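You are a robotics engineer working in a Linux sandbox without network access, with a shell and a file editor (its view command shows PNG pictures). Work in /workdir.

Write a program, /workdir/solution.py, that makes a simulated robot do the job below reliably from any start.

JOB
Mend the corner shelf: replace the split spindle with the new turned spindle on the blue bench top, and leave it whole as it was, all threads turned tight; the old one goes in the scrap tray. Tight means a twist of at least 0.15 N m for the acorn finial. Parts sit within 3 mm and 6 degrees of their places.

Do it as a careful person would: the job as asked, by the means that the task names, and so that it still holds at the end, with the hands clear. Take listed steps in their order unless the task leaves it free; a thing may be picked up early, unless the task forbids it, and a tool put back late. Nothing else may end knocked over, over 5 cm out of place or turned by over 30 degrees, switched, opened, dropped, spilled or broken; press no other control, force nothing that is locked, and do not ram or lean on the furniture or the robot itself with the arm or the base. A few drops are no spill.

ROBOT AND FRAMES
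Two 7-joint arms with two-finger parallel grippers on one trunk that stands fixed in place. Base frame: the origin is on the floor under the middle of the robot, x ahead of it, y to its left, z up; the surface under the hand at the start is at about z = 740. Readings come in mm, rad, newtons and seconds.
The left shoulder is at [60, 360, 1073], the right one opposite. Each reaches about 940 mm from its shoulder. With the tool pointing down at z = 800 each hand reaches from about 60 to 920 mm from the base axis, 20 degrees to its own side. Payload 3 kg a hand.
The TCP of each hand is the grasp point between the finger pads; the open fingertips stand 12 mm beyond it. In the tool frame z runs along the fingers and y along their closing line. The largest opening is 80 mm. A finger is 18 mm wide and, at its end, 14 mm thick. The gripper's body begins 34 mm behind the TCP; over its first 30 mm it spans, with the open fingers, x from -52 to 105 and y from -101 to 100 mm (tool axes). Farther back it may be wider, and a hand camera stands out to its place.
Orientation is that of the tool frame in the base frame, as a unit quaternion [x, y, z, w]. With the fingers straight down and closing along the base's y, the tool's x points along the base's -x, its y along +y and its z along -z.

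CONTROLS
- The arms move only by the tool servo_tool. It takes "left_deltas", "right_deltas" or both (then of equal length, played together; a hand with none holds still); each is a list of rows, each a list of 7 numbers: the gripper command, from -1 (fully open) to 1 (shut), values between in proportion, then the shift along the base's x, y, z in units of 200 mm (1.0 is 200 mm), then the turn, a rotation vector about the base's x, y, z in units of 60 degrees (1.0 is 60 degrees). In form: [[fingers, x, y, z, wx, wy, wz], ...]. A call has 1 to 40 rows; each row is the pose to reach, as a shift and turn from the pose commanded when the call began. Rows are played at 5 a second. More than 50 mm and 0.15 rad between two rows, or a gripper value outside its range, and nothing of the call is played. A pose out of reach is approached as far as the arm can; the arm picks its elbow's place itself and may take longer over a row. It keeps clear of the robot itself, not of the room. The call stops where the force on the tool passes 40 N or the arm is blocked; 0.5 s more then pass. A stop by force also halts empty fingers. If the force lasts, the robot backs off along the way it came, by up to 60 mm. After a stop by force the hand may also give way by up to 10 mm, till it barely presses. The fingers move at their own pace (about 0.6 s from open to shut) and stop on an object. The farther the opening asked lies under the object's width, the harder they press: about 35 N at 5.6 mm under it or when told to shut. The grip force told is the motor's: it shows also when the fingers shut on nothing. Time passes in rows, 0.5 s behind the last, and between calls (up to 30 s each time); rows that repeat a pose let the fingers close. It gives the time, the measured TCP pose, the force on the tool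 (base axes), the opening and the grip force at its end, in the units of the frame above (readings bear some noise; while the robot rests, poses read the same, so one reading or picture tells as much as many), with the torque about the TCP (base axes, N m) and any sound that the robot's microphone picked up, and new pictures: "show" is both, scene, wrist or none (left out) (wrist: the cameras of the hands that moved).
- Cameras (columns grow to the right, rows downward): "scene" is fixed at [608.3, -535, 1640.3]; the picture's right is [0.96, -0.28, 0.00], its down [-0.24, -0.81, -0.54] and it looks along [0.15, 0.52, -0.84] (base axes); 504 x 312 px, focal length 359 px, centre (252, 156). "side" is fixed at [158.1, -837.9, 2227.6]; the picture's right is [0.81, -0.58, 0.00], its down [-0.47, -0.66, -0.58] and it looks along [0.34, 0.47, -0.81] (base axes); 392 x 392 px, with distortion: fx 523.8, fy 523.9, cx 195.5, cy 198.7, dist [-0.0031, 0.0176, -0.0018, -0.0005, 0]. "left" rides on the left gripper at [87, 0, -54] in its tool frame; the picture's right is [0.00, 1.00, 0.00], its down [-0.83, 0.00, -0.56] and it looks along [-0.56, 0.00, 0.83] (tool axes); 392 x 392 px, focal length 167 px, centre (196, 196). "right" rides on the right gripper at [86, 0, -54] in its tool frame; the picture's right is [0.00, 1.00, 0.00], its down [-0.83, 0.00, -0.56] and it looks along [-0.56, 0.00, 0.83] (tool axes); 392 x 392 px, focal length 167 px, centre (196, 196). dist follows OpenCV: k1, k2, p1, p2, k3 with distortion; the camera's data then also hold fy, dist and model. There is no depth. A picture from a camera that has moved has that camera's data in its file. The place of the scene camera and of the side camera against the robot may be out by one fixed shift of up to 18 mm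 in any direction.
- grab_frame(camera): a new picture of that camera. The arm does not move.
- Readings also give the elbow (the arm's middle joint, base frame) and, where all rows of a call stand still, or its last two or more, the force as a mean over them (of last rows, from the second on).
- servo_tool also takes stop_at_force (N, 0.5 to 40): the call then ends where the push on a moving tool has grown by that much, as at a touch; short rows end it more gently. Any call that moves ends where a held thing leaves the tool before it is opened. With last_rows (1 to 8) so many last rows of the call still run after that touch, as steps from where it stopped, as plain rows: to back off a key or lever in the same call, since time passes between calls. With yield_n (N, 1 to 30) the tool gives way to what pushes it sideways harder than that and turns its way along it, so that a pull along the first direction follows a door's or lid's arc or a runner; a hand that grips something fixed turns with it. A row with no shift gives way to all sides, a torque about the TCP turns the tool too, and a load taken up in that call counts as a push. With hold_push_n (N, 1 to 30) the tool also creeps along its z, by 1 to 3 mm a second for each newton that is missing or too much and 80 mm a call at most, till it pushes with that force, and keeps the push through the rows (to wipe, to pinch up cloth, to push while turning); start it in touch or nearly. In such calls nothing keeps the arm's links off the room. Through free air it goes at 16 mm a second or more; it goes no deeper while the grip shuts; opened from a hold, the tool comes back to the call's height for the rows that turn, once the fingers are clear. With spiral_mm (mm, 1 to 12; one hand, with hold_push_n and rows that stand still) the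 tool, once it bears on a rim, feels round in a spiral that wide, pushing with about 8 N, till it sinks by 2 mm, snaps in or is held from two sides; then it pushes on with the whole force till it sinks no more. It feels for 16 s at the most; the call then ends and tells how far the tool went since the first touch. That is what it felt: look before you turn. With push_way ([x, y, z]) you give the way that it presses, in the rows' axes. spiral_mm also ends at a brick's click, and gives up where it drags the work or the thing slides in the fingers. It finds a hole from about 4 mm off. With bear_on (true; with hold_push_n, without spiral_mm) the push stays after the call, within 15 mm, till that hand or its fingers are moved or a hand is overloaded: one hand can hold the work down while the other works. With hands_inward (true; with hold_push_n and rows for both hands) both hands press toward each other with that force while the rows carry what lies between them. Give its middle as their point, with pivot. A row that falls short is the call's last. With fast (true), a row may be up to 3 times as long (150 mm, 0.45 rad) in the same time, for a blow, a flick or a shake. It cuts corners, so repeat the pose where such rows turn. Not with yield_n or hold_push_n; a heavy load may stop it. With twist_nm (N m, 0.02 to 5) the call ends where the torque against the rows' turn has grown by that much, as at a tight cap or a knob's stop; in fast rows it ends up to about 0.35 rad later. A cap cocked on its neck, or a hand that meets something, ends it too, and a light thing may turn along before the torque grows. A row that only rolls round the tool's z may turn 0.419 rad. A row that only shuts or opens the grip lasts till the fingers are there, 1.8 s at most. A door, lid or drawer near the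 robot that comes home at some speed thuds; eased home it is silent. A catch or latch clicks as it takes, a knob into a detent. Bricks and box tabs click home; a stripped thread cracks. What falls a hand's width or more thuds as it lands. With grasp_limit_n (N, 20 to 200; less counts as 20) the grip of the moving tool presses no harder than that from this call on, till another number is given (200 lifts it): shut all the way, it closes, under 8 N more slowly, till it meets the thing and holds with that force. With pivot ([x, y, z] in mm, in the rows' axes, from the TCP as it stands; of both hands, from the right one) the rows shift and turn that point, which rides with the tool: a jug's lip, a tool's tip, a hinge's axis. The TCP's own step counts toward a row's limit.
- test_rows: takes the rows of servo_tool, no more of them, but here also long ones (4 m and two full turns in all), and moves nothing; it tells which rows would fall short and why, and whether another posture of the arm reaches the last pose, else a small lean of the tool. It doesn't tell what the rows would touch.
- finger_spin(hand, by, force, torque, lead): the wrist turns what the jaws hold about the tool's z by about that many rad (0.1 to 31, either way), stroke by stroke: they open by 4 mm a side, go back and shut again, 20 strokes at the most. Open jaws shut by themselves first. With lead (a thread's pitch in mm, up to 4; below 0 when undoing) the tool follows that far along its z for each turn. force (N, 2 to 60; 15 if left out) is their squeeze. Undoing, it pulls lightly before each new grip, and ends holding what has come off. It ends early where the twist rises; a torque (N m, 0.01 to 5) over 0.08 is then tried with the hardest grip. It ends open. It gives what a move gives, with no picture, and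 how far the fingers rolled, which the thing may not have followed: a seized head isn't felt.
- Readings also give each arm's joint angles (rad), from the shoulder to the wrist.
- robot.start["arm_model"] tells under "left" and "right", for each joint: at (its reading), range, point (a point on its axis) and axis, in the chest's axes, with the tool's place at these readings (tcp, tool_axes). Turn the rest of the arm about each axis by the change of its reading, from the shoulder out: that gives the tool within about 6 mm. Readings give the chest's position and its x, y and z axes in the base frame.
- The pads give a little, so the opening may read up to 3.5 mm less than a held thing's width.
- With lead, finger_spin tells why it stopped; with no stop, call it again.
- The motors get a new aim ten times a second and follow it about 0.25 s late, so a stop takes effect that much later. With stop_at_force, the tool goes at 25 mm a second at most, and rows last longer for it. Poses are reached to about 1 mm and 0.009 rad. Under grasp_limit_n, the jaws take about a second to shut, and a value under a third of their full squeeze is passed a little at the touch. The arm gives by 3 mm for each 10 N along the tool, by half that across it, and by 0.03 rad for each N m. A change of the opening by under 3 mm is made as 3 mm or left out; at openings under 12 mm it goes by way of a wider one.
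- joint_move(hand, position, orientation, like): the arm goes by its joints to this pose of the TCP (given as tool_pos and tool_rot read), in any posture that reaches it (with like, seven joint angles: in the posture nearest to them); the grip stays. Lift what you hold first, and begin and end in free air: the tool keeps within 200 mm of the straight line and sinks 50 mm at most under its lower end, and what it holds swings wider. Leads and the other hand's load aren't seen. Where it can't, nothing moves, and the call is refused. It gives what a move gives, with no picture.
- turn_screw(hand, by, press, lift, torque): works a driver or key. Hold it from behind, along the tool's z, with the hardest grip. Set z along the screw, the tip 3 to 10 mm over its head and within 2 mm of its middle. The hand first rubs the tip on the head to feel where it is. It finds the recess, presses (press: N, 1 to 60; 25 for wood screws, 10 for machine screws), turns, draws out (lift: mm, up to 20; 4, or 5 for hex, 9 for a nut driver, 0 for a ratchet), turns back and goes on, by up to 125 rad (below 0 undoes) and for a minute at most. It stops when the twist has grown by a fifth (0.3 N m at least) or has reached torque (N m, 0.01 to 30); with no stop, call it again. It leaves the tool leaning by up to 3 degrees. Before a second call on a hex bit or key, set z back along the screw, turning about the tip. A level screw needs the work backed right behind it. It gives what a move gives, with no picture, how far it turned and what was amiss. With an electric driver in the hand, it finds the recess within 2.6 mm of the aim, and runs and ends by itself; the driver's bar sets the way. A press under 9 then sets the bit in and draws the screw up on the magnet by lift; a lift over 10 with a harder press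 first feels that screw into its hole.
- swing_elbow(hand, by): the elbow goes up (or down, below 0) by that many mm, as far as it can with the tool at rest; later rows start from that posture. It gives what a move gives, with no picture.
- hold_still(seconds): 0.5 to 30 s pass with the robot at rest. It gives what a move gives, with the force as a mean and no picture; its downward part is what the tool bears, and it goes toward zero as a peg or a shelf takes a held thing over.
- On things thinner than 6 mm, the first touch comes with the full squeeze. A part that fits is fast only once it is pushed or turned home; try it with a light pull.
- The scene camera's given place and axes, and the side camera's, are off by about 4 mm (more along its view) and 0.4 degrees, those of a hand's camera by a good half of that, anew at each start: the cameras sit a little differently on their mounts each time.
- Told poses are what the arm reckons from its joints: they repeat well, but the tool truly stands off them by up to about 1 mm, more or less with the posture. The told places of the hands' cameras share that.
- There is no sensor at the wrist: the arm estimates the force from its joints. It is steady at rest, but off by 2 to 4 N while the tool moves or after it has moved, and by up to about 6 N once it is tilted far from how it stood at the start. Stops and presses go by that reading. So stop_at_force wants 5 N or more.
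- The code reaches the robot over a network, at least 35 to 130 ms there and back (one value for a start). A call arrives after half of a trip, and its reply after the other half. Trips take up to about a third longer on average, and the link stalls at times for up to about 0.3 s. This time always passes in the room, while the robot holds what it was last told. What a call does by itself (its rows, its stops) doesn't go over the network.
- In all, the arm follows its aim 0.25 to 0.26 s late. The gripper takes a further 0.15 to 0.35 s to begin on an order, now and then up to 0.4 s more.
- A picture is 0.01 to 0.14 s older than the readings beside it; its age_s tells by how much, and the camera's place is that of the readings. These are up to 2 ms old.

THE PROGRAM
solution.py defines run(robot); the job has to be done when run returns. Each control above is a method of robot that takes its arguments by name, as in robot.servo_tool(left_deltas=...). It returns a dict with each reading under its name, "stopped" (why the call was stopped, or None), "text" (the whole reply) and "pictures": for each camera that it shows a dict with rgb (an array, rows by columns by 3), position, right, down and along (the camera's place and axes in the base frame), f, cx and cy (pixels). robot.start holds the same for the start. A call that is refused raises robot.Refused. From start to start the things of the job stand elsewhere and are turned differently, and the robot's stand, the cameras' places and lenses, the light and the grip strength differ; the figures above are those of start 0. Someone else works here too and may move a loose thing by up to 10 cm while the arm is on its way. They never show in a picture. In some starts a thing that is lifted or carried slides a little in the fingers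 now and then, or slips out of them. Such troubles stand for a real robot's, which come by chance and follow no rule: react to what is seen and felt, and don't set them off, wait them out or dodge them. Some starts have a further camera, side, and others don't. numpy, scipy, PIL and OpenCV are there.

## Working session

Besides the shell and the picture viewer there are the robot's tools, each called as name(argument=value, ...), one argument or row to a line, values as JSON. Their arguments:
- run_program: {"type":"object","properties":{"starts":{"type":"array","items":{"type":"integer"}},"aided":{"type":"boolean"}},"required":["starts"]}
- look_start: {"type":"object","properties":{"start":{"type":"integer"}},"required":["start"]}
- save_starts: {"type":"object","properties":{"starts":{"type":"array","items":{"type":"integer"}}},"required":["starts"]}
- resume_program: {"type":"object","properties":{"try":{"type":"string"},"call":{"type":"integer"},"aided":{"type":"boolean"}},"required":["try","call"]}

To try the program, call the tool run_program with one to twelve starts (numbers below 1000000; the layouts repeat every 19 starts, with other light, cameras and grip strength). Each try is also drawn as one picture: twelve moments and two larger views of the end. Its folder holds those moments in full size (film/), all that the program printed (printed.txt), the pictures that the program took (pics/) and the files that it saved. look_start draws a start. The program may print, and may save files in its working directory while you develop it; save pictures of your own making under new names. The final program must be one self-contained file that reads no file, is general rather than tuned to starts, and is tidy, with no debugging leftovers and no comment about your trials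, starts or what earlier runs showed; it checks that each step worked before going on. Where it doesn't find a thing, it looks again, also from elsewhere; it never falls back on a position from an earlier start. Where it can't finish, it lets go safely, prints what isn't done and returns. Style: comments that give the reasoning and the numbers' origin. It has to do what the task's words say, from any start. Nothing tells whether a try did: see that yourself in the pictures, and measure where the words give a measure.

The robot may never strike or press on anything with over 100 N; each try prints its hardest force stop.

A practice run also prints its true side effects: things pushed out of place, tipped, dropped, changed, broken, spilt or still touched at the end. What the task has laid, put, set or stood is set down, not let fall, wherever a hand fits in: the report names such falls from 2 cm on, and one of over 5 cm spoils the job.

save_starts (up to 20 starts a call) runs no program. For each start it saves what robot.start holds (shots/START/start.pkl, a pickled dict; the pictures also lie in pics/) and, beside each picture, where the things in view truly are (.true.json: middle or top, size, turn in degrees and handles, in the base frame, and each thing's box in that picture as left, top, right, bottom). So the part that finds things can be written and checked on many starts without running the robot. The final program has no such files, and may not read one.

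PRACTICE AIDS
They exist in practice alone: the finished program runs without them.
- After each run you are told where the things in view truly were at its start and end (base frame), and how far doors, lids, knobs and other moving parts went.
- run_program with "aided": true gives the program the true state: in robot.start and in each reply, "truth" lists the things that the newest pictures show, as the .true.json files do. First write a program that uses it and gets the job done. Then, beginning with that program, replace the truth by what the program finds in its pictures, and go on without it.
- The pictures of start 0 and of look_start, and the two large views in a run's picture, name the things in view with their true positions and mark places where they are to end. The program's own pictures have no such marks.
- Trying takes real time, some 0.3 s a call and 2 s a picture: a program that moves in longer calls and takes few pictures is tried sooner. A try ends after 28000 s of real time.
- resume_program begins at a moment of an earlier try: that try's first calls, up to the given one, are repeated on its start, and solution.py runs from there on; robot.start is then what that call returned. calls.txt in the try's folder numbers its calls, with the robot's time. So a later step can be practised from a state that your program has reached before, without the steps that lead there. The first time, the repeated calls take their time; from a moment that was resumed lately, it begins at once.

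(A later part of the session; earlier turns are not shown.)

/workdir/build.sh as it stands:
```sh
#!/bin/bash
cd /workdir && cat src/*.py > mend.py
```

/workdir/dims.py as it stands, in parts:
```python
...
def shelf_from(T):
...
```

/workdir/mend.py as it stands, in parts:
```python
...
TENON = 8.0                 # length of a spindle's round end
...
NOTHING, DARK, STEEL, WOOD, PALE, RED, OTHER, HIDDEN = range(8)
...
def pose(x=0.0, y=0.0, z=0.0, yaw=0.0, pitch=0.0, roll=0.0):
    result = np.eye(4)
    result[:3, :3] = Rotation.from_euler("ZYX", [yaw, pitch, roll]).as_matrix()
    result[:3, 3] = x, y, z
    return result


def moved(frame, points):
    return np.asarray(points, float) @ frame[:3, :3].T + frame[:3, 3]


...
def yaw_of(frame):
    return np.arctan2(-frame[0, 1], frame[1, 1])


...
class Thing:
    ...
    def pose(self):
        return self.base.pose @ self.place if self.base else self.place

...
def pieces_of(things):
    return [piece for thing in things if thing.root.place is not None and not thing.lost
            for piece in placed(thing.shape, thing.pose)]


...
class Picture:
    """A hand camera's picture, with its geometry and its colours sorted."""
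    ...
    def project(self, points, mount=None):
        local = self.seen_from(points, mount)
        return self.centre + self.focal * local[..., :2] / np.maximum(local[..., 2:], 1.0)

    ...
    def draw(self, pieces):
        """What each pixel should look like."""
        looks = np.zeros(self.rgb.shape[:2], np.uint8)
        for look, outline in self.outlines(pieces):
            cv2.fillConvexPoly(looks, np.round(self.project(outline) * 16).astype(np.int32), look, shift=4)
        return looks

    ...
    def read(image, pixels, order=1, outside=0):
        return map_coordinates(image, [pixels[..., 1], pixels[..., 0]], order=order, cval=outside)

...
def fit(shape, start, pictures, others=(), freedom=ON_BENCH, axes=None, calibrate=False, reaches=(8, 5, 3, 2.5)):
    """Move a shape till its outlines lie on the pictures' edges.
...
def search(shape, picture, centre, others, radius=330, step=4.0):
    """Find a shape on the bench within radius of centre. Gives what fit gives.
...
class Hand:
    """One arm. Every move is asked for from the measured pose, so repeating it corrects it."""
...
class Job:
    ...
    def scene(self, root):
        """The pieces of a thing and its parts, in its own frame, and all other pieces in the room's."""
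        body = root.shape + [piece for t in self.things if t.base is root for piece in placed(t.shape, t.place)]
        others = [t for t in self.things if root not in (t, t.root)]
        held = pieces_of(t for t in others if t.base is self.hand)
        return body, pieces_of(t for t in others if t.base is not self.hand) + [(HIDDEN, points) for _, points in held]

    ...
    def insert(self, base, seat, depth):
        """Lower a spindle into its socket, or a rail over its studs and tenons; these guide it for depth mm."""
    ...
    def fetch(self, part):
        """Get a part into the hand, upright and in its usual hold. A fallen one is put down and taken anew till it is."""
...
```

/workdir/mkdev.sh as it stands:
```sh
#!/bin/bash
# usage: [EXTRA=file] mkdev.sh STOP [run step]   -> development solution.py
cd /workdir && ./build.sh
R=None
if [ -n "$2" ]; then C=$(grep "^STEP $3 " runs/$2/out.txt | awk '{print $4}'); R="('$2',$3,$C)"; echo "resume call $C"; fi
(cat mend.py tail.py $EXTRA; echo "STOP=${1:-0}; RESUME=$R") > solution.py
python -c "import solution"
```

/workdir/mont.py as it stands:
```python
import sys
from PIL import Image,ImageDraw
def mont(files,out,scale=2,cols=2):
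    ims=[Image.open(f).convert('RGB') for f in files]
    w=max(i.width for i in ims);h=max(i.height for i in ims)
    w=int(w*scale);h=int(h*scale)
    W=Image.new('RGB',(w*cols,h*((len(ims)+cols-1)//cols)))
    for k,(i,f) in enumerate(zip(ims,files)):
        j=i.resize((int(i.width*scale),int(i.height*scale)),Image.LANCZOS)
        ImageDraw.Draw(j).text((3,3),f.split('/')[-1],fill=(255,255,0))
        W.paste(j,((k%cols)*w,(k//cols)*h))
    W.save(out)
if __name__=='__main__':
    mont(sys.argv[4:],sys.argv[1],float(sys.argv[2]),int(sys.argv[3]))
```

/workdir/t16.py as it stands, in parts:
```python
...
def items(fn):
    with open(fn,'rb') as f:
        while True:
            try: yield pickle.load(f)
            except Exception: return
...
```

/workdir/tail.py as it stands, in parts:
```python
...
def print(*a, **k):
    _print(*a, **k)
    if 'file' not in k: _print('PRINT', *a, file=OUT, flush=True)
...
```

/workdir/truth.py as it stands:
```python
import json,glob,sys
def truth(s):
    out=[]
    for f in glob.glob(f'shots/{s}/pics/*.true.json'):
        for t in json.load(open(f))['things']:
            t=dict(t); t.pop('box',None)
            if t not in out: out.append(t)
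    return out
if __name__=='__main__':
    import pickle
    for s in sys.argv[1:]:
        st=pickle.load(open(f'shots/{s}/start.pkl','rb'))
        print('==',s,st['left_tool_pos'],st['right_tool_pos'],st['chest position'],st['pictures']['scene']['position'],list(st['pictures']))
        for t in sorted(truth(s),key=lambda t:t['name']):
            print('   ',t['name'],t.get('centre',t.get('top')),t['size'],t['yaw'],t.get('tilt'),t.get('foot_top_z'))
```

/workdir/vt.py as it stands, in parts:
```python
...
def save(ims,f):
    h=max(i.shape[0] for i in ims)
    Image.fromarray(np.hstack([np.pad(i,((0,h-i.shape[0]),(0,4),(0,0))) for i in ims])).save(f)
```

```bash
cd /workdir && grep -B6 -m1 "slipped" runs/030_start10/out.txt | cut -c1-220; grep "^STEP 9 " runs/027_start42/out.txt
cat > drill3.py <<'E'


# ---- spindle insertion drill with aiming errors (development only)
def steps(self):
    for k in range(RESUME[1] - 1): yield "skip", None
    def trial(e):
        part = self.new
        self.fetch(part)
        COUNT[0] = 0; ERR[:] = e
        try:
            self.insert(self.shelf, part.seat, TENON)
            print(e, 'ok', COUNT[0])
        except Failed as f: print(e, f, COUNT[0])
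        ERR[:] = 0, 0
    for e in ERRORS: yield "trial", lambda: trial(e)
Job.steps = steps
COUNT = [0]; ERR = [0, 0]; _wiggle = Hand.wiggle; _approach = Job.approach
def wiggle(self): COUNT[0] += 1; _wiggle(self)
Hand.wiggle = wiggle
Job.approach = lambda self, *a: pose(*ERR) @ _approach(self, *a)
ERRORS = [(2.5,0), (0,2.5), (-2.5,0), (0,-2.5), (2.5,2.5), (-2.5,2.5), (0,0)]
E
EXTRA=drill3.py ./mkdev.sh 0 027_start42 9
```

```text
   .266 510s r 1 [464.7, -243.3, 757.2] q3 0.016 q7 0.796 F [0.1, -1.1, -0.4] w 23.9 38.7 {'grasp_limit_n': 200} 
   .267 511s r 4 [464.7, -243.2, 768.7] q3 0.017 q7 0.794 F [0.2, -2.0, -1.0] w 23.9 38.5  
  inhand@21 upper gallery rail [-8.3  0.3  7.6] tilt 0
  fit@21 held rail 0.89 [-6.22  0.42 16.27] err (array([-0.13,  0.16,  0.39]), 'tilt', 0.3, 0) 
   .269 513s r 4 [464.8, -243.5, 789.2] q3 0.019 q7 0.791 F [-0.8, -2.8, -2.9] w 23.9 38.9  
   .270 514s r 5 [464.7, -243.7, 873.9] q3 0.023 q7 0.787 F [-0.8, -2.7, -1.0] w 0.0 29.1  heard: thud | stopped in row 5 (right hand): the held thing left the tool; the commanded pose is now the measured one
PRINT upper rail (0, 0, 0) the upper rail slipped out of the fingers 0
STEP 9 call 177 real 446: fit the new spindle
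resume call 177
```

resume_program(
  try="027_start42",
  call=177,
  aided=true,
)

```text
start 42: the program ran to its end; ended at 656 s after 179 calls; force stops 0; side effects: none; picture: runs/031_start42/film.png
truly, at the start (base frame, mm): galleried corner shelf middle [654.0, -129.0, 793.0], turned 105.0 degrees; turned spindle middle [766.0, -153.0, 790.0], turned 105.0 degrees; turned spindle middle [665.0, -310.0, 789.0], turned -90.0 degrees; turned spindle middle [740.0, -58.0, 790.0], turned 105.0 degrees; turned spindle middle [731.0, -213.0, 790.0], turned 105.0 degrees; turned spindle middle [683.0, -226.0, 790.0], turned 105.0 degrees; turned spindle middle [636.0, -239.0, 790.0], turned 105.0 degrees; lower gallery rail middle [752.0, -104.0, 829.0], turned 105.0 degrees; upper gallery rail middle [681.0, -227.0, 829.0], turned -165.0 degrees; acorn finial middle [778.0, -201.0, 857.0], turned 105.0 degrees; acorn finial middle [727.0, -10.0, 857.0], turned 105.0 degrees; acorn finial middle [588.0, -252.0, 857.0], turned 105.0 degrees; split spindle middle [753.0, -105.0, 790.0], turned 105.0 degrees; scrap tray top [665.0, 280.0, 744.0], turned -90.0 degrees; scrap tray middle [665.0, 280.0, 757.0], turned -90.0 degrees
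truly, at the end (base frame, mm): galleried corner shelf middle [648.0, -128.0, 793.0], turned 107.0 degrees; turned spindle middle [760.0, -148.0, 790.0], turned 106.0 degrees; turned spindle middle [746.0, -101.0, 790.0], turned -96.0 degrees; turned spindle middle [731.0, -54.0, 790.0], turned 107.0 degrees; turned spindle middle [727.0, -210.0, 790.0], turned 106.0 degrees; turned spindle middle [679.0, -224.0, 790.0], turned 107.0 degrees; turned spindle middle [632.0, -238.0, 790.0], turned 106.0 degrees; lower gallery rail middle [447.0, -267.0, 749.0], turned 121.0 degrees; upper gallery rail middle [543.0, 71.0, 749.0], turned -150.0 degrees; acorn finial middle [576.0, 0.0, 759.0], turned 72.0 degrees; acorn finial middle [474.0, -149.0, 759.0], turned 19.0 degrees; acorn finial middle [525.0, -75.0, 759.0], turned 47.0 degrees; split spindle middle [662.0, 279.0, 752.0], turned 120.0 degrees; scrap tray top [667.0, 281.0, 744.0], turned -90.0 degrees
(2.5, 0) ok 1
(0, 2.5) ok 1
(-2.5, 0) ok 1
(0, -2.5) ok 1
(2.5, 2.5) ok 1
(-2.5, 2.5) ok 1
(0, 0) ok 0
Not done: fit the new spindle; fit the lower rail; fit the upper rail; fit the first finial; fit the corner finial; fit the third finial
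```

```bash
cd /workdir && ./build.sh && cp mend.py solution.py && python -c "import solution" && awk 'length>120{print FILENAME":"FNR": "length}' src/*.py | tr '\n' ' '; wc solution.py
```

```text
src/b_vision.py:236: 130 src/b_vision.py:305: 129 src/c_hand.py:111: 124 src/c_hand.py:144: 121 src/d_job.py:14: 126 src/d_job.py:35: 123 src/d_job.py:136: 125 src/d_job.py:167: 122 src/d_job.py:279: 122 src/d_job.py:299: 122 src/d_job.py:318: 121 src/d_job.py:457: 130 src/d_job.py:469: 125 src/d_job.py:477: 124 src/d_job.py:523: 122 src/d_job.py:533: 121 src/d_job.py:715: 125 src/d_job.py:768: 131  1515  9986 79199 solution.py
```

run_program(
  starts=[109,110,101,102],
)

```text
start 109: the program ran to its end; ended at 932 s after 433 calls; force stops 0; side effects: none; picture: runs/032_start109/film.png
truly, at the start (base frame, mm): galleried corner shelf middle [639.0, 49.0, 793.0], turned 134.0 degrees; turned spindle middle [748.0, 82.0, 790.0], turned 134.0 degrees; turned spindle middle [615.0, -260.0, 789.0], turned -90.0 degrees; turned spindle middle [679.0, 153.0, 790.0], turned 134.0 degrees; turned spindle middle [747.0, 13.0, 790.0], turned 134.0 degrees; turned spindle middle [712.0, -22.0, 790.0], turned 134.0 degrees; turned spindle middle [676.0, -56.0, 790.0], turned 134.0 degrees; lower gallery rail middle [712.0, 119.0, 829.0], turned 134.0 degrees; upper gallery rail middle [710.0, -23.0, 829.0], turned -136.0 degrees; acorn finial middle [782.0, 47.0, 857.0], turned 134.0 degrees; acorn finial middle [645.0, 188.0, 857.0], turned 134.0 degrees; acorn finial middle [641.0, -90.0, 857.0], turned 134.0 degrees; split spindle middle [714.0, 118.0, 790.0], turned 134.0 degrees; scrap tray top [615.0, 330.0, 744.0], turned -90.0 degrees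; scrap tray middle [615.0, 330.0, 757.0], turned -90.0 degrees
truly, at the end (base frame, mm): galleried corner shelf middle [633.0, 50.0, 793.0], turned 134.0 degrees; turned spindle middle [742.0, 82.0, 790.0], turned 134.0 degrees; turned spindle middle [708.0, 118.0, 790.0], turned -99.0 degrees; turned spindle middle [673.0, 153.0, 790.0], turned 134.0 degrees; turned spindle middle [740.0, 13.0, 790.0], turned 134.0 degrees; turned spindle middle [705.0, -22.0, 790.0], turned 133.0 degrees; turned spindle middle [670.0, -56.0, 790.0], turned 134.0 degrees; lower gallery rail middle [706.0, 119.0, 829.0], turned 134.0 degrees; upper gallery rail middle [703.0, -23.0, 829.0], turned -136.0 degrees; acorn finial middle [776.0, 47.0, 857.0], turned 178.0 degrees; acorn finial middle [639.0, 189.0, 857.0], turned 162.0 degrees; acorn finial middle [634.0, -90.0, 857.0], turned -123.0 degrees; split spindle middle [609.0, 314.0, 752.0], turned -20.0 degrees; scrap tray top [615.0, 331.0, 744.0], turned -90.0 degrees
The shelf is mended.

start 110: the program ran to its end; ended at 951 s after 435 calls; force stops 0; side effects: none; picture: runs/032_start110/film.png
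truly, at the start (base frame, mm): galleried corner shelf middle [709.0, -65.0, 793.0], turned 69.0 degrees; turned spindle middle [784.0, -150.0, 790.0], turned 69.0 degrees; turned spindle middle [665.0, -310.0, 789.0], turned -90.0 degrees; turned spindle middle [820.0, -58.0, 790.0], turned 69.0 degrees; turned spindle middle [721.0, -178.0, 790.0], turned 69.0 degrees; turned spindle middle [675.0, -160.0, 790.0], turned 69.0 degrees; turned spindle middle [629.0, -142.0, 790.0], turned 69.0 degrees; lower gallery rail middle [803.0, -102.0, 829.0], turned 69.0 degrees; upper gallery rail middle [673.0, -159.0, 829.0], turned 159.0 degrees; acorn finial middle [766.0, -196.0, 857.0], turned 69.0 degrees; acorn finial middle [838.0, -12.0, 857.0], turned 69.0 degrees; acorn finial middle [583.0, -124.0, 857.0], turned 69.0 degrees; split spindle middle [802.0, -104.0, 790.0], turned 69.0 degrees; scrap tray top [665.0, 280.0, 744.0], turned -90.0 degrees; scrap tray middle [665.0, 280.0, 757.0], turned -90.0 degrees
truly, at the end (base frame, mm): galleried corner shelf middle [709.0, -64.0, 793.0], turned 68.0 degrees; turned spindle middle [783.0, -150.0, 790.0], turned 68.0 degrees; turned spindle middle [802.0, -104.0, 790.0], turned -121.0 degrees; turned spindle middle [820.0, -59.0, 790.0], turned 68.0 degrees; turned spindle middle [719.0, -178.0, 790.0], turned 68.0 degrees; turned spindle middle [673.0, -159.0, 790.0], turned 68.0 degrees; turned spindle middle [628.0, -141.0, 790.0], turned 67.0 degrees; lower gallery rail middle [802.0, -102.0, 829.0], turned 68.0 degrees; upper gallery rail middle [671.0, -158.0, 829.0], turned 158.0 degrees; acorn finial middle [765.0, -196.0, 857.0], turned 123.0 degrees; acorn finial middle [838.0, -13.0, 857.0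], turned 128.0 degrees; acorn finial middle [582.0, -122.0, 857.0], turned -130.0 degrees; split spindle middle [661.0, 278.0, 752.0], turned 120.0 degrees; scrap tray top [666.0, 281.0, 744.0], turned -90.0 degrees
The shelf is mended.

start 101: the program ran to its end; ended at 1063 s after 497 calls; force stops 0; side effects: none; picture: runs/032_start101/film.png
truly, at the start (base frame, mm): galleried corner shelf middle [632.0, -158.0, 793.0], turned -176.0 degrees; turned spindle middle [676.0, -54.0, 790.0], turned -176.0 degrees; turned spindle middle [615.0, -310.0, 789.0], turned -90.0 degrees; turned spindle middle [578.0, -61.0, 790.0], turned -176.0 degrees; turned spindle middle [729.0, -100.0, 790.0], turned -176.0 degrees; turned spindle middle [732.0, -149.0, 790.0], turned -176.0 degrees; turned spindle middle [736.0, -198.0, 790.0], turned -176.0 degrees; lower gallery rail middle [625.0, -57.0, 829.0], turned -176.0 degrees; upper gallery rail middle [732.0, -151.0, 829.0], turned -86.0 degrees; acorn finial middle [725.0, -50.0, 857.0], turned -176.0 degrees; acorn finial middle [529.0, -64.0, 857.0], turned -176.0 degrees; acorn finial middle [739.0, -247.0, 857.0], turned -176.0 degrees; split spindle middle [627.0, -57.0, 790.0], turned -176.0 degrees; scrap tray top [630.0, 94.0, 744.0], turned -151.0 degrees; scrap tray middle [630.0, 94.0, 757.0], turned -151.0 degrees
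truly, at the end (base frame, mm): galleried corner shelf middle [632.0, -158.0, 793.0], turned -176.0 degrees; turned spindle middle [677.0, -54.0, 790.0], turned -176.0 degrees; turned spindle middle [628.0, -57.0, 790.0], turned -70.0 degrees; turned spindle middle [579.0, -60.0, 790.0], turned -176.0 degrees; turned spindle middle [729.0, -100.0, 790.0], turned -178.0 degrees; turned spindle middle [732.0, -149.0, 790.0], turned -177.0 degrees; turned spindle middle [736.0, -198.0, 790.0], turned -177.0 degrees; lower gallery rail middle [625.0, -57.0, 829.0], turned -176.0 degrees; upper gallery rail middle [733.0, -150.0, 829.0], turned -86.0 degrees; acorn finial middle [726.0, -50.0, 857.0], turned -152.0 degrees; acorn finial middle [530.0, -63.0, 857.0], turned -115.0 degrees; acorn finial middle [739.0, -247.0, 857.0], turned -124.0 degrees; split spindle middle [628.0, 101.0, 752.0], turned -139.0 degrees; scrap tray top [630.0, 94.0, 744.0], turned -151.0 degrees
Trying to find the shelf, the new spindle and the tray: the block can't be found
Trying to find the shelf, the new spindle and the tray: the block can't be found
The shelf is mended.

start 102: the program ran to its end; ended at 913 s after 394 calls; force stops 0; side effects: none; picture: runs/032_start102/film.png
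truly, at the start (base frame, mm): galleried corner shelf middle [471.0, 4.0, 793.0], turned 104.0 degrees; turned spindle middle [582.0, -22.0, 790.0], turned 104.0 degrees; turned spindle middle [615.0, -260.0, 789.0], turned -90.0 degrees; turned spindle middle [558.0, 74.0, 790.0], turned 104.0 degrees; turned spindle middle [546.0, -81.0, 790.0], turned 104.0 degrees; turned spindle middle [499.0, -94.0, 790.0], turned 104.0 degrees; turned spindle middle [451.0, -106.0, 790.0], turned 104.0 degrees; lower gallery rail middle [569.0, 28.0, 829.0], turned 104.0 degrees; upper gallery rail middle [497.0, -94.0, 829.0], turned -166.0 degrees; acorn finial middle [594.0, -69.0, 857.0], turned 104.0 degrees; acorn finial middle [546.0, 122.0, 857.0], turned 104.0 degrees; acorn finial middle [403.0, -118.0, 857.0], turned 104.0 degrees; split spindle middle [570.0, 26.0, 790.0], turned 104.0 degrees; scrap tray top [761.0, 138.0, 744.0], turned -93.0 degrees; scrap tray middle [761.0, 138.0, 757.0], turned -93.0 degrees
truly, at the end (base frame, mm): galleried corner shelf middle [469.0, 7.0, 793.0], turned 104.0 degrees; turned spindle middle [579.0, -18.0, 790.0], turned 106.0 degrees; turned spindle middle [567.0, 29.0, 790.0], turned -110.0 degrees; turned spindle middle [556.0, 77.0, 790.0], turned 104.0 degrees; turned spindle middle [543.0, -78.0, 790.0], turned 104.0 degrees; turned spindle middle [496.0, -90.0, 790.0], turned 103.0 degrees; turned spindle middle [448.0, -102.0, 790.0], turned 104.0 degrees; lower gallery rail middle [567.0, 31.0, 829.0], turned 104.0 degrees; upper gallery rail middle [494.0, -91.0, 829.0], turned -166.0 degrees; acorn finial middle [591.0, -66.0, 857.0], turned 136.0 degrees; acorn finial middle [544.0, 125.0, 857.0], turned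 134.0 degrees; acorn finial middle [400.0, -114.0, 857.0], turned -174.0 degrees; split spindle middle [754.0, 136.0, 752.0], turned 110.0 degrees; scrap tray top [761.0, 138.0, 744.0], turned -93.0 degrees
The shelf is mended.
```

```bash
cd /workdir; head -30 runs/032_start101/calls.txt | cut -c1-200; ls runs/032_start101/pics/*.png | head -12 | tr '\n' ' '; python mont.py pics/m1.png 1.2 3 $(ls runs/032_start101/pics/*right.png | sed -n 4,9p)
```

```text
1 1.4 s joint_move
2 3.1 s joint_move
3 4.4 s servo_tool
4 4.5 s grab_frame
5 5.7 s grab_frame
6 8.3 s servo_tool
7 8.3 s grab_frame
8 10.8 s servo_tool
9 10.9 s grab_frame
10 13.1 s servo_tool
11 13.1 s grab_frame
12 17.2 s servo_tool
13 17.2 s grab_frame
14 22.2 s servo_tool
15 22.3 s grab_frame
16 25.2 s servo_tool
17 25.3 s grab_frame
18 27.8 s servo_tool
19 27.9 s grab_frame
20 30.4 s servo_tool
21 30.4 s grab_frame
22 32.7 s servo_tool
23 32.7 s grab_frame
24 35.9 s servo_tool
25 35.9 s grab_frame
26 38.3 s servo_tool
27 38.4 s grab_frame
28 43.0 s servo_tool
29 43.0 s grab_frame
30 48.6 s servo_tool
runs/032_start101/pics/000_left.png runs/032_start101/pics/000_right.png runs/032_start101/pics/000_scene.png runs/032_start101/pics/000_side.png runs/032_start101/pics/004_right.png runs/032_start101/pics/005_right.png runs/032_start101/pics/008_right.png runs/032_start101/pics/011_right.png runs/032_start101/pics/013_right.png runs/032_start101/pics/016_right.png runs/032_start101/pics/019_right.png runs/032_start101/pics/021_right.png 
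```

View /workdir/pics/m1.png

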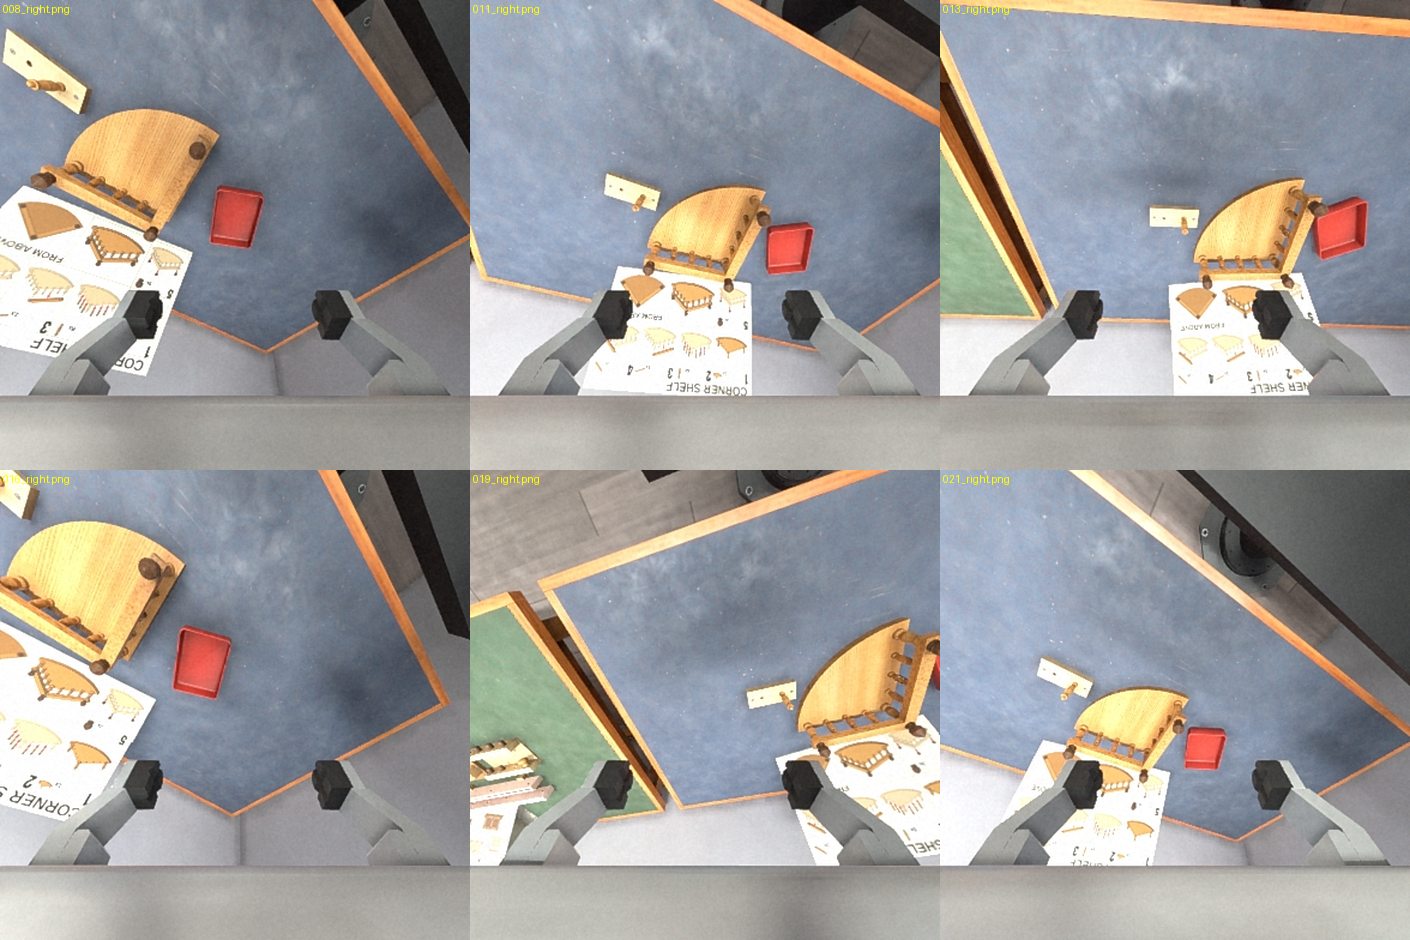

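```bash
cd /workdir && cat runs/032_start101/pics/013_right.json | head -c 700; echo; cat > rp.py <<'E'
"pictures of a clean run, rebuilt from its png and json files"
import json, glob, numpy as np
from PIL import Image
from mend import *
np.set_printoptions(precision=2, suppress=True, linewidth=200)
def load(fn, opening=80, mount=None):
    j = json.load(open(fn[:-4] + '.json')); j['rgb'] = np.array(Image.open(fn).convert('RGB'))
    A = np.array([j['right'], j['down'], j['along']]); a = np.radians(34)
    C = np.array([[0, 1, 0], [-np.cos(a), 0, -np.sin(a)], [-np.sin(a), 0, np.cos(a)]])
    T = np.eye(4); T[:3, :3] = A.T @ C; T[:3, 3] = np.array(j['position']) - T[:3, :3] @ [86.5, 0, -54]
    return Picture(j, T, opening, np.zeros(6) if mount is None else mount)
E
python - <<'E'
from rp import *
class R: start={}
job=Job(R)
job.shelf.place=pose(725,-50,740,np.radians(-176)); job.tray.place=pose(630,94,740,np.radians(-151))
body,others=job.scene(job.block)
for n in (11,13,19,21):
    p=load(f'runs/032_start101/pics/{n:03d}_right.png')
    W,m=search(body,p,np.array([620,-250]),others)
    print(n,None if W is None else (W[:2,3],np.degrees(yaw_of(W))),m)
    T=pose(615,-310,740,-np.pi/2); W,m=fit(body,T,[p],others); print('  true',W[:2,3],m)
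    px=p.project(moved(T,[(30,12,19),(65,-12,19),(30,45,0)])); print('  ',[p.read(i,px) for i in (p.warmth,p.wood,p.paper,p.bench,p.light)], [p.rgb[int(y),int(x)] for x,y in px])
E
```

```text
{"position": [370.7, -344.4, 1193.7], "right": [-0.0517, 0.9986, 0.0034], "down": [0.8243, 0.0407, 0.5646], "along": [0.5638, 0.032, -0.8253], "f": 166.9, "cx": 196.0, "cy": 196.0, "age_s": 0.043}
11 (array([ 617.71, -306.87]), np.float64(-89.68387582818076)) 0.8994845360824743
  true [ 617.7  -306.78] 0.8935064935064935
   [array([ 0.07,  0.07, -0.05], dtype=float32), array([0.22, 0.26, 0.  ], dtype=float32), array([0.4 , 0.37, 0.  ], dtype=float32), array([0.38, 0.37, 1.  ], dtype=float32), array([6.63, 6.63, 6.26], dtype=float32)] [array([254., 253., 219.], dtype=float32), array([254., 255., 217.], dtype=float32), array([151., 156., 163.], dtype=float32)]
13 (array([ 931.72, -241.89]), np.float64(13.222927554829651)) 0.3219178082191781
  true [ 617.99 -307.66] 0.9295774647887324
   [array([ 0.05,  0.06, -0.05], dtype=float32), array([0.  , 0.09, 0.  ], dtype=float32), array([0.26, 0.16, 0.  ], dtype=float32), array([0.74, 0.76, 1.  ], dtype=float32), array([6.65, 6.64, 6.27], dtype=float32)] [array([255., 255., 232.], dtype=float32), array([252., 251., 221.], dtype=float32), array([153., 163., 173.], dtype=float32)]
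19 (array([ 619.09, -308.18]), np.float64(-89.9322208799617)) 0.9368421052631579
  true [ 619.06 -308.2 ] 0.937007874015748
   [array([0.06, 0.05, 0.01], dtype=float32), array([0.19, 0.01, 0.  ], dtype=float32), array([0.51, 0.68, 0.02], dtype=float32), array([0.3 , 0.3 , 0.98], dtype=float32), array([6.64, 6.64, 6.4 ], dtype=float32)] [array([255., 255., 225.], dtype=float32), array([255., 255., 228.], dtype=float32), array([255., 255., 240.], dtype=float32)]
21 (array([ 617.05, -306.03]), np.float64(-90.15398606900733)) 0.83
  true [ 617.1  -306.03] 0.830423940149626
   [array([ 0.01,  0.  , -0.03], dtype=float32), array([0., 0., 0.], dtype=float32), array([1.  , 1.  , 0.06], dtype=float32), array([0.  , 0.  , 0.94], dtype=float32), array([6.67, 6.68, 6.46], dtype=float32)] [array([255., 255., 252.], dtype=float32), array([255., 255., 253.], dtype=float32), array([232., 238., 235.], dtype=float32)]
```

```bash
cd /workdir && ls shots | tr '\n' ' '; df -h /workdir | tail -1
```

```text
0 1 10 11 12 13 14 15 16 17 18 2 3 4 5 6 7 8 9 /dev/vda        252G  4.2G   77G   6% /
```

save_starts(
  starts=[200,201,202,203,204,205,206,207,208,209,210,211,212,213,214,215,216,217,218,219],
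)

```text
shots/200: start.pkl, pics/000_scene.true.json, pics/000_right.true.json, pics/000_left.true.json, pics/000_side.true.json
shots/201: start.pkl, pics/000_scene.true.json, pics/000_right.true.json, pics/000_left.true.json, pics/000_side.true.json
shots/202: start.pkl, pics/000_scene.true.json, pics/000_right.true.json, pics/000_left.true.json, pics/000_side.true.json
shots/203: start.pkl, pics/000_scene.true.json, pics/000_right.true.json, pics/000_left.true.json, pics/000_side.true.json
shots/204: start.pkl, pics/000_scene.true.json, pics/000_right.true.json, pics/000_left.true.json, pics/000_side.true.json
shots/205: start.pkl, pics/000_scene.true.json, pics/000_right.true.json, pics/000_left.true.json, pics/000_side.true.json
shots/206: start.pkl, pics/000_scene.true.json, pics/000_right.true.json, pics/000_left.true.json, pics/000_side.true.json
shots/207: start.pkl, pics/000_scene.true.json, pics/000_right.true.json, pics/000_left.true.json, pics/000_side.true.json
shots/208: start.pkl, pics/000_scene.true.json, pics/000_right.true.json, pics/000_left.true.json, pics/000_side.true.json
shots/209: start.pkl, pics/000_scene.true.json, pics/000_right.true.json, pics/000_left.true.json, pics/000_side.true.json
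shots/210: start.pkl, pics/000_scene.true.json, pics/000_right.true.json, pics/000_left.true.json, pics/000_side.true.json
shots/211: start.pkl, pics/000_scene.true.json, pics/000_right.true.json, pics/000_left.true.json, pics/000_side.true.json
shots/212: start.pkl, pics/000_scene.true.json, pics/000_right.true.json, pics/000_left.true.json, pics/000_side.true.json
shots/213: start.pkl, pics/000_scene.true.json, pics/000_right.true.json, pics/000_left.true.json, pics/000_side.true.json
shots/214: start.pkl, pics/000_scene.true.json, pics/000_right.true.json, pics/000_left.true.json, pics/000_side.true.json
shots/215: start.pkl, pics/000_scene.true.json, pics/000_right.true.json, pics/000_left.true.json, pics/000_side.true.json
shots/216: start.pkl, pics/000_scene.true.json, pics/000_right.true.json, pics/000_left.true.json, pics/000_side.true.json
shots/217: start.pkl, pics/000_scene.true.json, pics/000_right.true.json, pics/000_left.true.json, pics/000_side.true.json
shots/218: start.pkl, pics/000_scene.true.json, pics/000_right.true.json, pics/000_left.true.json, pics/000_side.true.json
shots/219: start.pkl, pics/000_scene.true.json, pics/000_right.true.json, pics/000_left.true.json, pics/000_side.true.json
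```

save_starts(
  starts=[220,221,222,223,224,225,226,227,228,229,230,231,232,233,234,235,236,237,238,239],
)

```text
shots/220: start.pkl, pics/000_scene.true.json, pics/000_right.true.json, pics/000_left.true.json, pics/000_side.true.json
shots/221: start.pkl, pics/000_scene.true.json, pics/000_right.true.json, pics/000_left.true.json, pics/000_side.true.json
shots/222: start.pkl, pics/000_scene.true.json, pics/000_right.true.json, pics/000_left.true.json, pics/000_side.true.json
shots/223: start.pkl, pics/000_scene.true.json, pics/000_right.true.json, pics/000_left.true.json, pics/000_side.true.json
shots/224: start.pkl, pics/000_scene.true.json, pics/000_right.true.json, pics/000_left.true.json, pics/000_side.true.json
shots/225: start.pkl, pics/000_scene.true.json, pics/000_right.true.json, pics/000_left.true.json, pics/000_side.true.json
shots/226: start.pkl, pics/000_scene.true.json, pics/000_right.true.json, pics/000_left.true.json, pics/000_side.true.json
shots/227: start.pkl, pics/000_scene.true.json, pics/000_right.true.json, pics/000_left.true.json, pics/000_side.true.json
shots/228: start.pkl, pics/000_scene.true.json, pics/000_right.true.json, pics/000_left.true.json, pics/000_side.true.json
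shots/229: start.pkl, pics/000_scene.true.json, pics/000_right.true.json, pics/000_left.true.json, pics/000_side.true.json
shots/230: start.pkl, pics/000_scene.true.json, pics/000_right.true.json, pics/000_left.true.json, pics/000_side.true.json
shots/231: start.pkl, pics/000_scene.true.json, pics/000_right.true.json, pics/000_left.true.json, pics/000_side.true.json
shots/232: start.pkl, pics/000_scene.true.json, pics/000_right.true.json, pics/000_left.true.json, pics/000_side.true.json
shots/233: start.pkl, pics/000_scene.true.json, pics/000_right.true.json, pics/000_left.true.json, pics/000_side.true.json
shots/234: start.pkl, pics/000_scene.true.json, pics/000_right.true.json, pics/000_left.true.json, pics/000_side.true.json
shots/235: start.pkl, pics/000_scene.true.json, pics/000_right.true.json, pics/000_left.true.json, pics/000_side.true.json
shots/236: start.pkl, pics/000_scene.true.json, pics/000_right.true.json, pics/000_left.true.json, pics/000_side.true.json
shots/237: start.pkl, pics/000_scene.true.json, pics/000_right.true.json, pics/000_left.true.json, pics/000_side.true.json
shots/238: start.pkl, pics/000_scene.true.json, pics/000_right.true.json, pics/000_left.true.json, pics/000_side.true.json
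shots/239: start.pkl, pics/000_scene.true.json, pics/000_right.true.json, pics/000_left.true.json, pics/000_side.true.json
```

save_starts(
  starts=[240,241,242,243,244,245,246,247,248,249,250,251,252,253,254,255,256,257,258,101],
)

```text
shots/240: start.pkl, pics/000_scene.true.json, pics/000_right.true.json, pics/000_left.true.json, pics/000_side.true.json
shots/241: start.pkl, pics/000_scene.true.json, pics/000_right.true.json, pics/000_left.true.json, pics/000_side.true.json
shots/242: start.pkl, pics/000_scene.true.json, pics/000_right.true.json, pics/000_left.true.json, pics/000_side.true.json
shots/243: start.pkl, pics/000_scene.true.json, pics/000_right.true.json, pics/000_left.true.json, pics/000_side.true.json
shots/244: start.pkl, pics/000_scene.true.json, pics/000_right.true.json, pics/000_left.true.json, pics/000_side.true.json
shots/245: start.pkl, pics/000_scene.true.json, pics/000_right.true.json, pics/000_left.true.json, pics/000_side.true.json
shots/246: start.pkl, pics/000_scene.true.json, pics/000_right.true.json, pics/000_left.true.json, pics/000_side.true.json
shots/247: start.pkl, pics/000_scene.true.json, pics/000_right.true.json, pics/000_left.true.json, pics/000_side.true.json
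shots/248: start.pkl, pics/000_scene.true.json, pics/000_right.true.json, pics/000_left.true.json, pics/000_side.true.json
shots/249: start.pkl, pics/000_scene.true.json, pics/000_right.true.json, pics/000_left.true.json, pics/000_side.true.json
shots/250: start.pkl, pics/000_scene.true.json, pics/000_right.true.json, pics/000_left.true.json, pics/000_side.true.json
shots/251: start.pkl, pics/000_scene.true.json, pics/000_right.true.json, pics/000_left.true.json, pics/000_side.true.json
shots/252: start.pkl, pics/000_scene.true.json, pics/000_right.true.json, pics/000_left.true.json, pics/000_side.true.json
shots/253: start.pkl, pics/000_scene.true.json, pics/000_right.true.json, pics/000_left.true.json, pics/000_side.true.json
shots/254: start.pkl, pics/000_scene.true.json, pics/000_right.true.json, pics/000_left.true.json, pics/000_side.true.json
shots/255: start.pkl, pics/000_scene.true.json, pics/000_right.true.json, pics/000_left.true.json, pics/000_side.true.json
shots/256: start.pkl, pics/000_scene.true.json, pics/000_right.true.json, pics/000_left.true.json, pics/000_side.true.json
shots/257: start.pkl, pics/000_scene.true.json, pics/000_right.true.json, pics/000_left.true.json, pics/000_side.true.json
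shots/258: start.pkl, pics/000_scene.true.json, pics/000_right.true.json, pics/000_left.true.json, pics/000_side.true.json
shots/101: start.pkl, pics/000_scene.true.json, pics/000_right.true.json, pics/000_left.true.json, pics/000_side.true.json
```

```bash
cd /workdir && cat > cams.py <<'E'
import pickle, glob, os, numpy as np, cv2
from mend import *
np.set_printoptions(precision=2, suppress=True, linewidth=200)
def start_picture(s):
    S=pickle.load(open(f'shots/{s}/start.pkl','rb'))
    T=pose(*S['right_tool_pos']); T[:3,:3]=Rotation.from_quat(S['right_tool_rot']).as_matrix()
    return Picture(S['pictures']['right'],T,80,np.zeros(6))
STARTS=sorted(int(s) for s in os.listdir('shots'))
E
python - <<'E'
from cams import *
rows=[]
for s in STARTS:
    p=start_picture(s)
    pts=np.array([(x,y,740) for x in range(330,800,10) for y in range(-560,-400,10)],float)
    px=p.project(pts); ok=p.read(p.hidden.astype(np.uint8),px,0,1)==0
    px=px[ok]
    g=p.rgb.mean(2); noise=np.median(np.abs(p.read(g-cv2.GaussianBlur(g,(0,0),1.5),px,0)))
    w=(p.warmth>0.2)&(p.red<0.1)&~p.hidden
    gx=np.hypot(cv2.Sobel(g,-1,1,0),cv2.Sobel(g,-1,0,1)); gb=cv2.GaussianBlur(g,(0,0),1.5); gy=np.hypot(cv2.Sobel(gb,-1,1,0),cv2.Sobel(gb,-1,0,1))
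    rows.append((s,np.exp(np.median(p.read(p.light,px)))-30,np.median(p.read(p.warmth,px)),np.percentile(p.read(p.warmth,px),90),noise,np.median(p.redness[w]),np.percentile(gx,99)/np.percentile(gy,99)))
A=np.array(rows)
for k,n in enumerate(['sum','warm','warm90','noise','woodred','sharp'],1):
    o=np.argsort(A[:,k]); print(n,[(int(A[i,0]),round(float(A[i,k]),2)) for i in list(o[:4])+[o[len(o)//2]]+list(o[-5:])])
E
```

```text
sum [(215, 139.19), (211, 188.83), (247, 228.43), (0, 266.97), (216, 401.71), (243, 482.9), (242, 493.67), (101, 515.7), (218, 517.49), (249, 586.84)]
warm [(205, -0.18), (225, -0.14), (11, -0.14), (200, -0.13), (219, -0.08), (252, -0.03), (249, -0.03), (13, -0.03), (235, 0.01), (239, 0.01)]
warm90 [(205, -0.17), (225, -0.12), (200, -0.11), (243, -0.11), (209, -0.05), (241, 0.07), (222, 0.08), (239, 0.09), (203, 0.11), (13, 0.14)]
noise [(254, 0.49), (7, 0.49), (238, 0.51), (234, 0.55), (203, 1.0), (228, 1.54), (257, 1.57), (258, 1.61), (224, 1.62), (241, 1.75)]
woodred [(205, 0.11), (228, 0.12), (254, 0.12), (249, 0.12), (2, 0.16), (235, 0.19), (247, 0.19), (239, 0.19), (215, 0.2), (233, 0.21)]
sharp [(254, 1.59), (219, 1.61), (242, 1.61), (215, 1.62), (235, 1.97), (212, 2.49), (227, 2.5), (240, 2.55), (210, 2.64), (8, 2.7)]
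```

```bash
cd /workdir && python - <<'E'
from cams import *
from PIL import Image
ims=[]
for s in (215,211,249,218,239,235,205,254):
    p=start_picture(s); a=p.rgb[:330].astype(np.uint8).copy(); cv2.putText(a,str(s),(5,20),0,0.7,(255,255,0),2)
    b=(np.dstack([p.wood+p.red+p.paper,p.wood*.6+p.paper,p.bench*.6+p.paper])*255).clip(0,255).astype(np.uint8)[:330]
    ims.append(np.hstack([a,b]))
Image.fromarray(np.vstack([np.hstack(ims[k:k+2]) for k in range(0,8,2)])).save('pics/m1.png')
E
```

```text
(no output)
```

View /workdir/pics/m1.png

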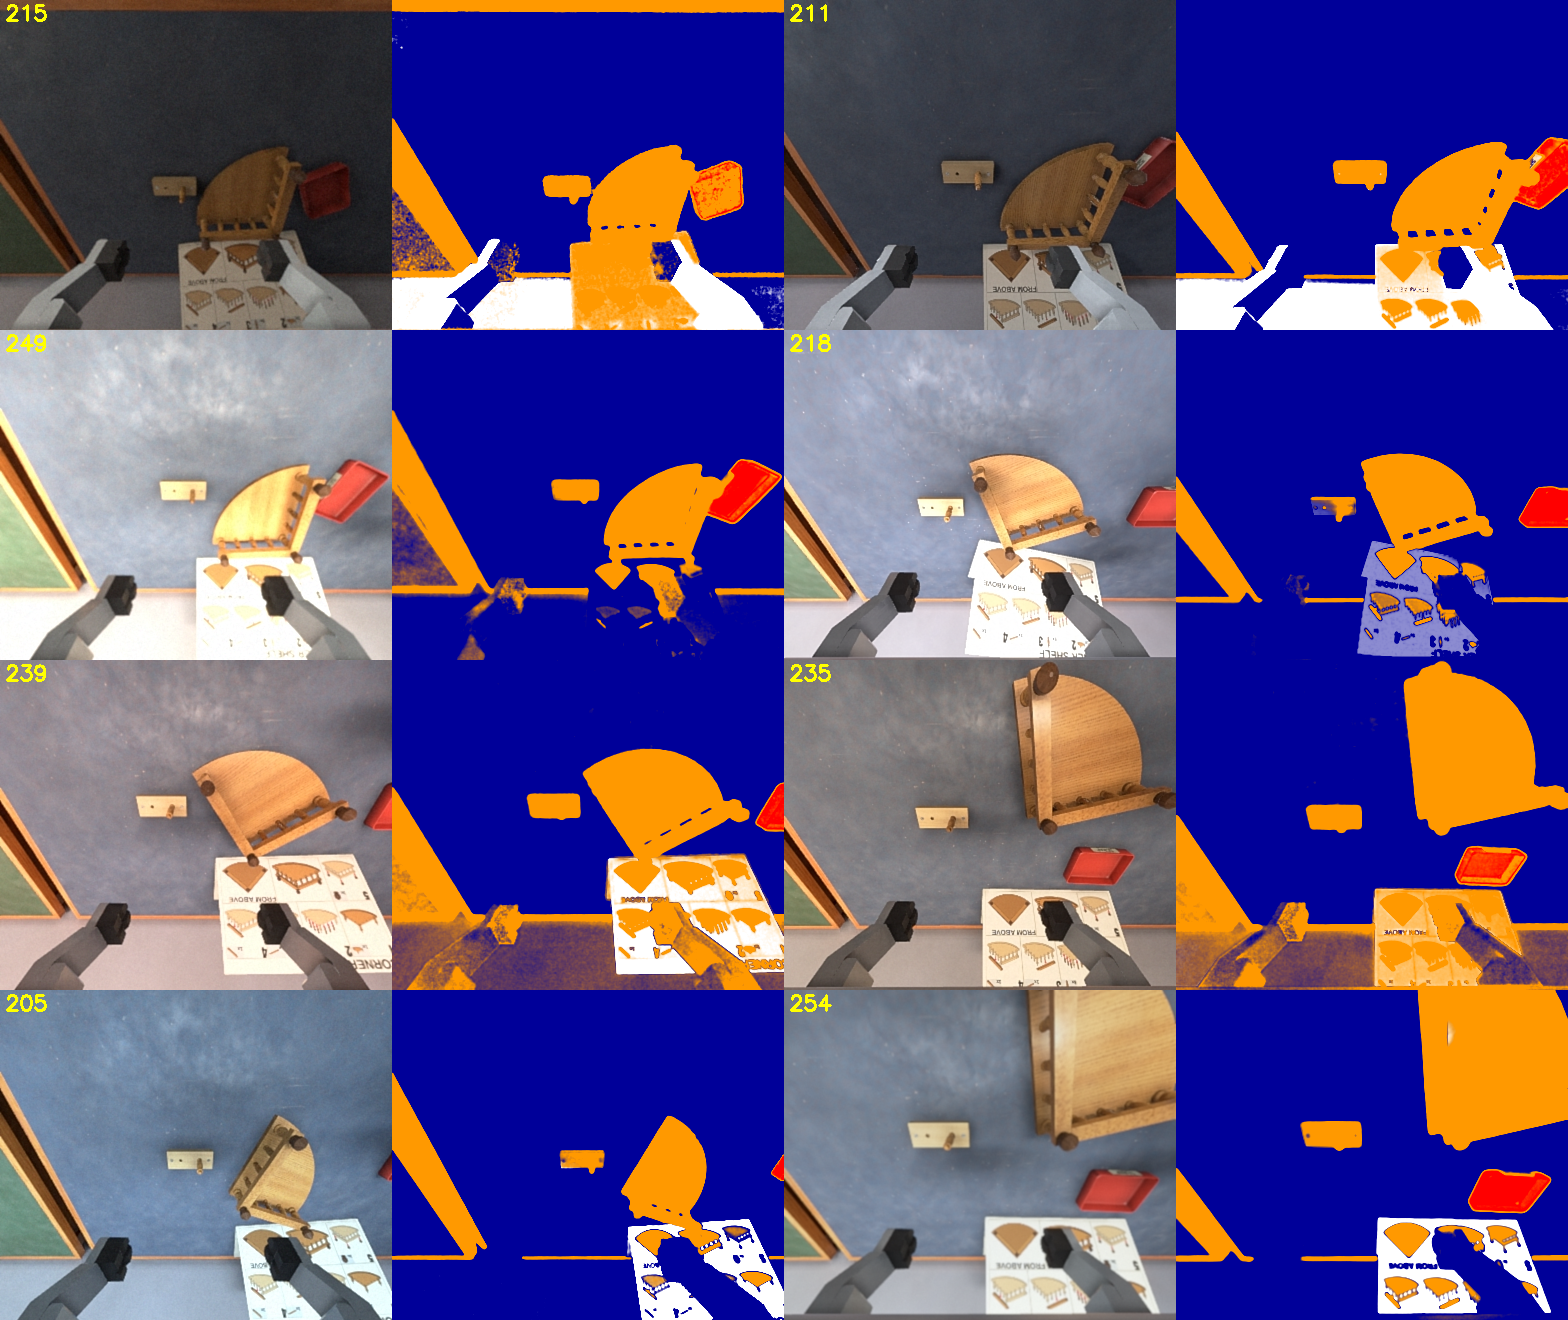

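```bash
cd /workdir && cat >> cams.py <<'E'
import json
from dims import shelf_from
class NoRobot: start={}
def truth_of(s):
    T={}
    for f in glob.glob(f'shots/{s}/pics/*.true.json'):
        j=json.load(open(f)); j=j if isinstance(j,list) else j['things']
        for t in j: T[(t['name'],str(t.get('centre')))]=t
    return list(T.values())
def true_job(s):
    T=truth_of(s); job=Job(NoRobot)
    o,a,_=shelf_from(T); job.shelf.place=pose(*o,740,a)
    t=[t for t in T if 'tray' in t['name']][0]; job.tray.place=pose(*(t.get('centre') or t['top'])[:2],740,np.radians(t['yaw']))
    t=min((t for t in T if t['name']=='turned spindle'),key=lambda t:t['centre'][2]); job.block.place=pose(*t['centre'][:2],740,np.radians(t['yaw']))
    job.leaf=([t for t in T if 'leaflet' in t['name']]+[None])[0]
    return job
E
python - <<'E'
from cams import *
print([t for t in truth_of(215) if 'tray' in t['name'] or 'leaf' in t['name']])
D={}
L=[]
for s in STARTS:
    p=start_picture(s)
    try: job=true_job(s)
    except Exception as e: print(s,repr(e)); continue
    if job.leaf and s<19: L.append((s,job.leaf['centre'][:2],job.leaf['yaw']))
    looks=p.draw(pieces_of(job.things)); looks[p.hidden]=HIDDEN
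    r,g,b=cv2.GaussianBlur(p.rgb,(0,0),0.6).transpose(2,0,1)
    for n,k in (('wood',WOOD),('dark',DARK),('pale',PALE),('red',RED)):
        m=cv2.erode((looks==k).astype(np.uint8),np.ones((7,7),np.uint8))>0
        if m.sum()>15:
            for q,im in (('warm',p.warmth),('redness',p.redness),('hue',(g-b)/np.maximum(r-b,5)),('b/g',b/(g+5))):
                D.setdefault((n,q),[]).append((s,*np.percentile(im[m],(10,50,90))))
for k,v in D.items():
    v=np.array(v); print(k,'p10 min',np.sort(v[:,1])[:3],'med',np.median(v[:,2]).round(2),'p90 max',np.sort(v[:,3])[-3:])
print(L)
E
```

```text
[{'name': 'scrap tray', 'top': [630.0, 94.0, 744.0], 'size': [144.0, 104.0], 'yaw': -151.0}, {'name': 'scrap tray', 'centre': [630.0, 94.0, 757.0], 'size': [150.0, 110.0, 35.0], 'yaw': -151.0, 'tilt': 0, 'foot_top_z': [740.0, 775.0], 'box': [108, 84, 195, 178]}]
('wood', 'warm') p10 min [0.14 0.17 0.2 ] med 0.36 p90 max [0.49 0.5  0.51]
('wood', 'redness') p10 min [0.   0.05 0.06] med 0.15 p90 max [0.22 0.23 0.24]
('wood', 'hue') p10 min [0.39 0.41 0.42] med 0.5 p90 max [0.72 0.75 1.  ]
('wood', 'b/g') p10 min [0.41 0.46 0.48] med 0.59 p90 max [0.78 0.78 0.83]
('dark', 'warm') p10 min [0.1  0.16 0.16] med 0.29 p90 max [0.41 0.42 0.44]
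('dark', 'redness') p10 min [0.08 0.08 0.1 ] med 0.16 p90 max [0.23 0.24 0.24]
('dark', 'hue') p10 min [0.15 0.22 0.27] med 0.37 p90 max [0.45 0.45 0.47]
('dark', 'b/g') p10 min [0.53 0.53 0.54] med 0.7 p90 max [0.83 0.85 0.91]
('pale', 'warm') p10 min [0.03 0.03 0.05] med 0.17 p90 max [0.28 0.3  0.3 ]
('pale', 'redness') p10 min [-0.01 -0.   -0.  ] med 0.05 p90 max [0.12 0.12 0.14]
('pale', 'hue') p10 min [0.38 0.48 0.49] med 0.66 p90 max [1.01 1.05 1.1 ]
('pale', 'b/g') p10 min [0.62 0.65 0.66] med 0.76 p90 max [0.89 0.92 0.93]
('red', 'warm') p10 min [0.07 0.19 0.24] med 0.51 p90 max [0.62 0.64 0.66]
('red', 'redness') p10 min [0.12 0.15 0.26] med 0.46 p90 max [0.55 0.56 0.56]
('red', 'hue') p10 min [-1.1  -0.07 -0.05] med 0.07 p90 max [0.12 0.12 0.36]
('red', 'b/g') p10 min [0.45 0.61 0.62] med 0.78 p90 max [0.92 0.95 1.08]
[(5, [888.0, -193.0], -89.0), (8, [925.0, -129.0], -94.0), (9, [883.0, -99.0], -104.0), (11, [870.0, -75.0], -88.0), (16, [888.0, 16.0], -89.0)]
```

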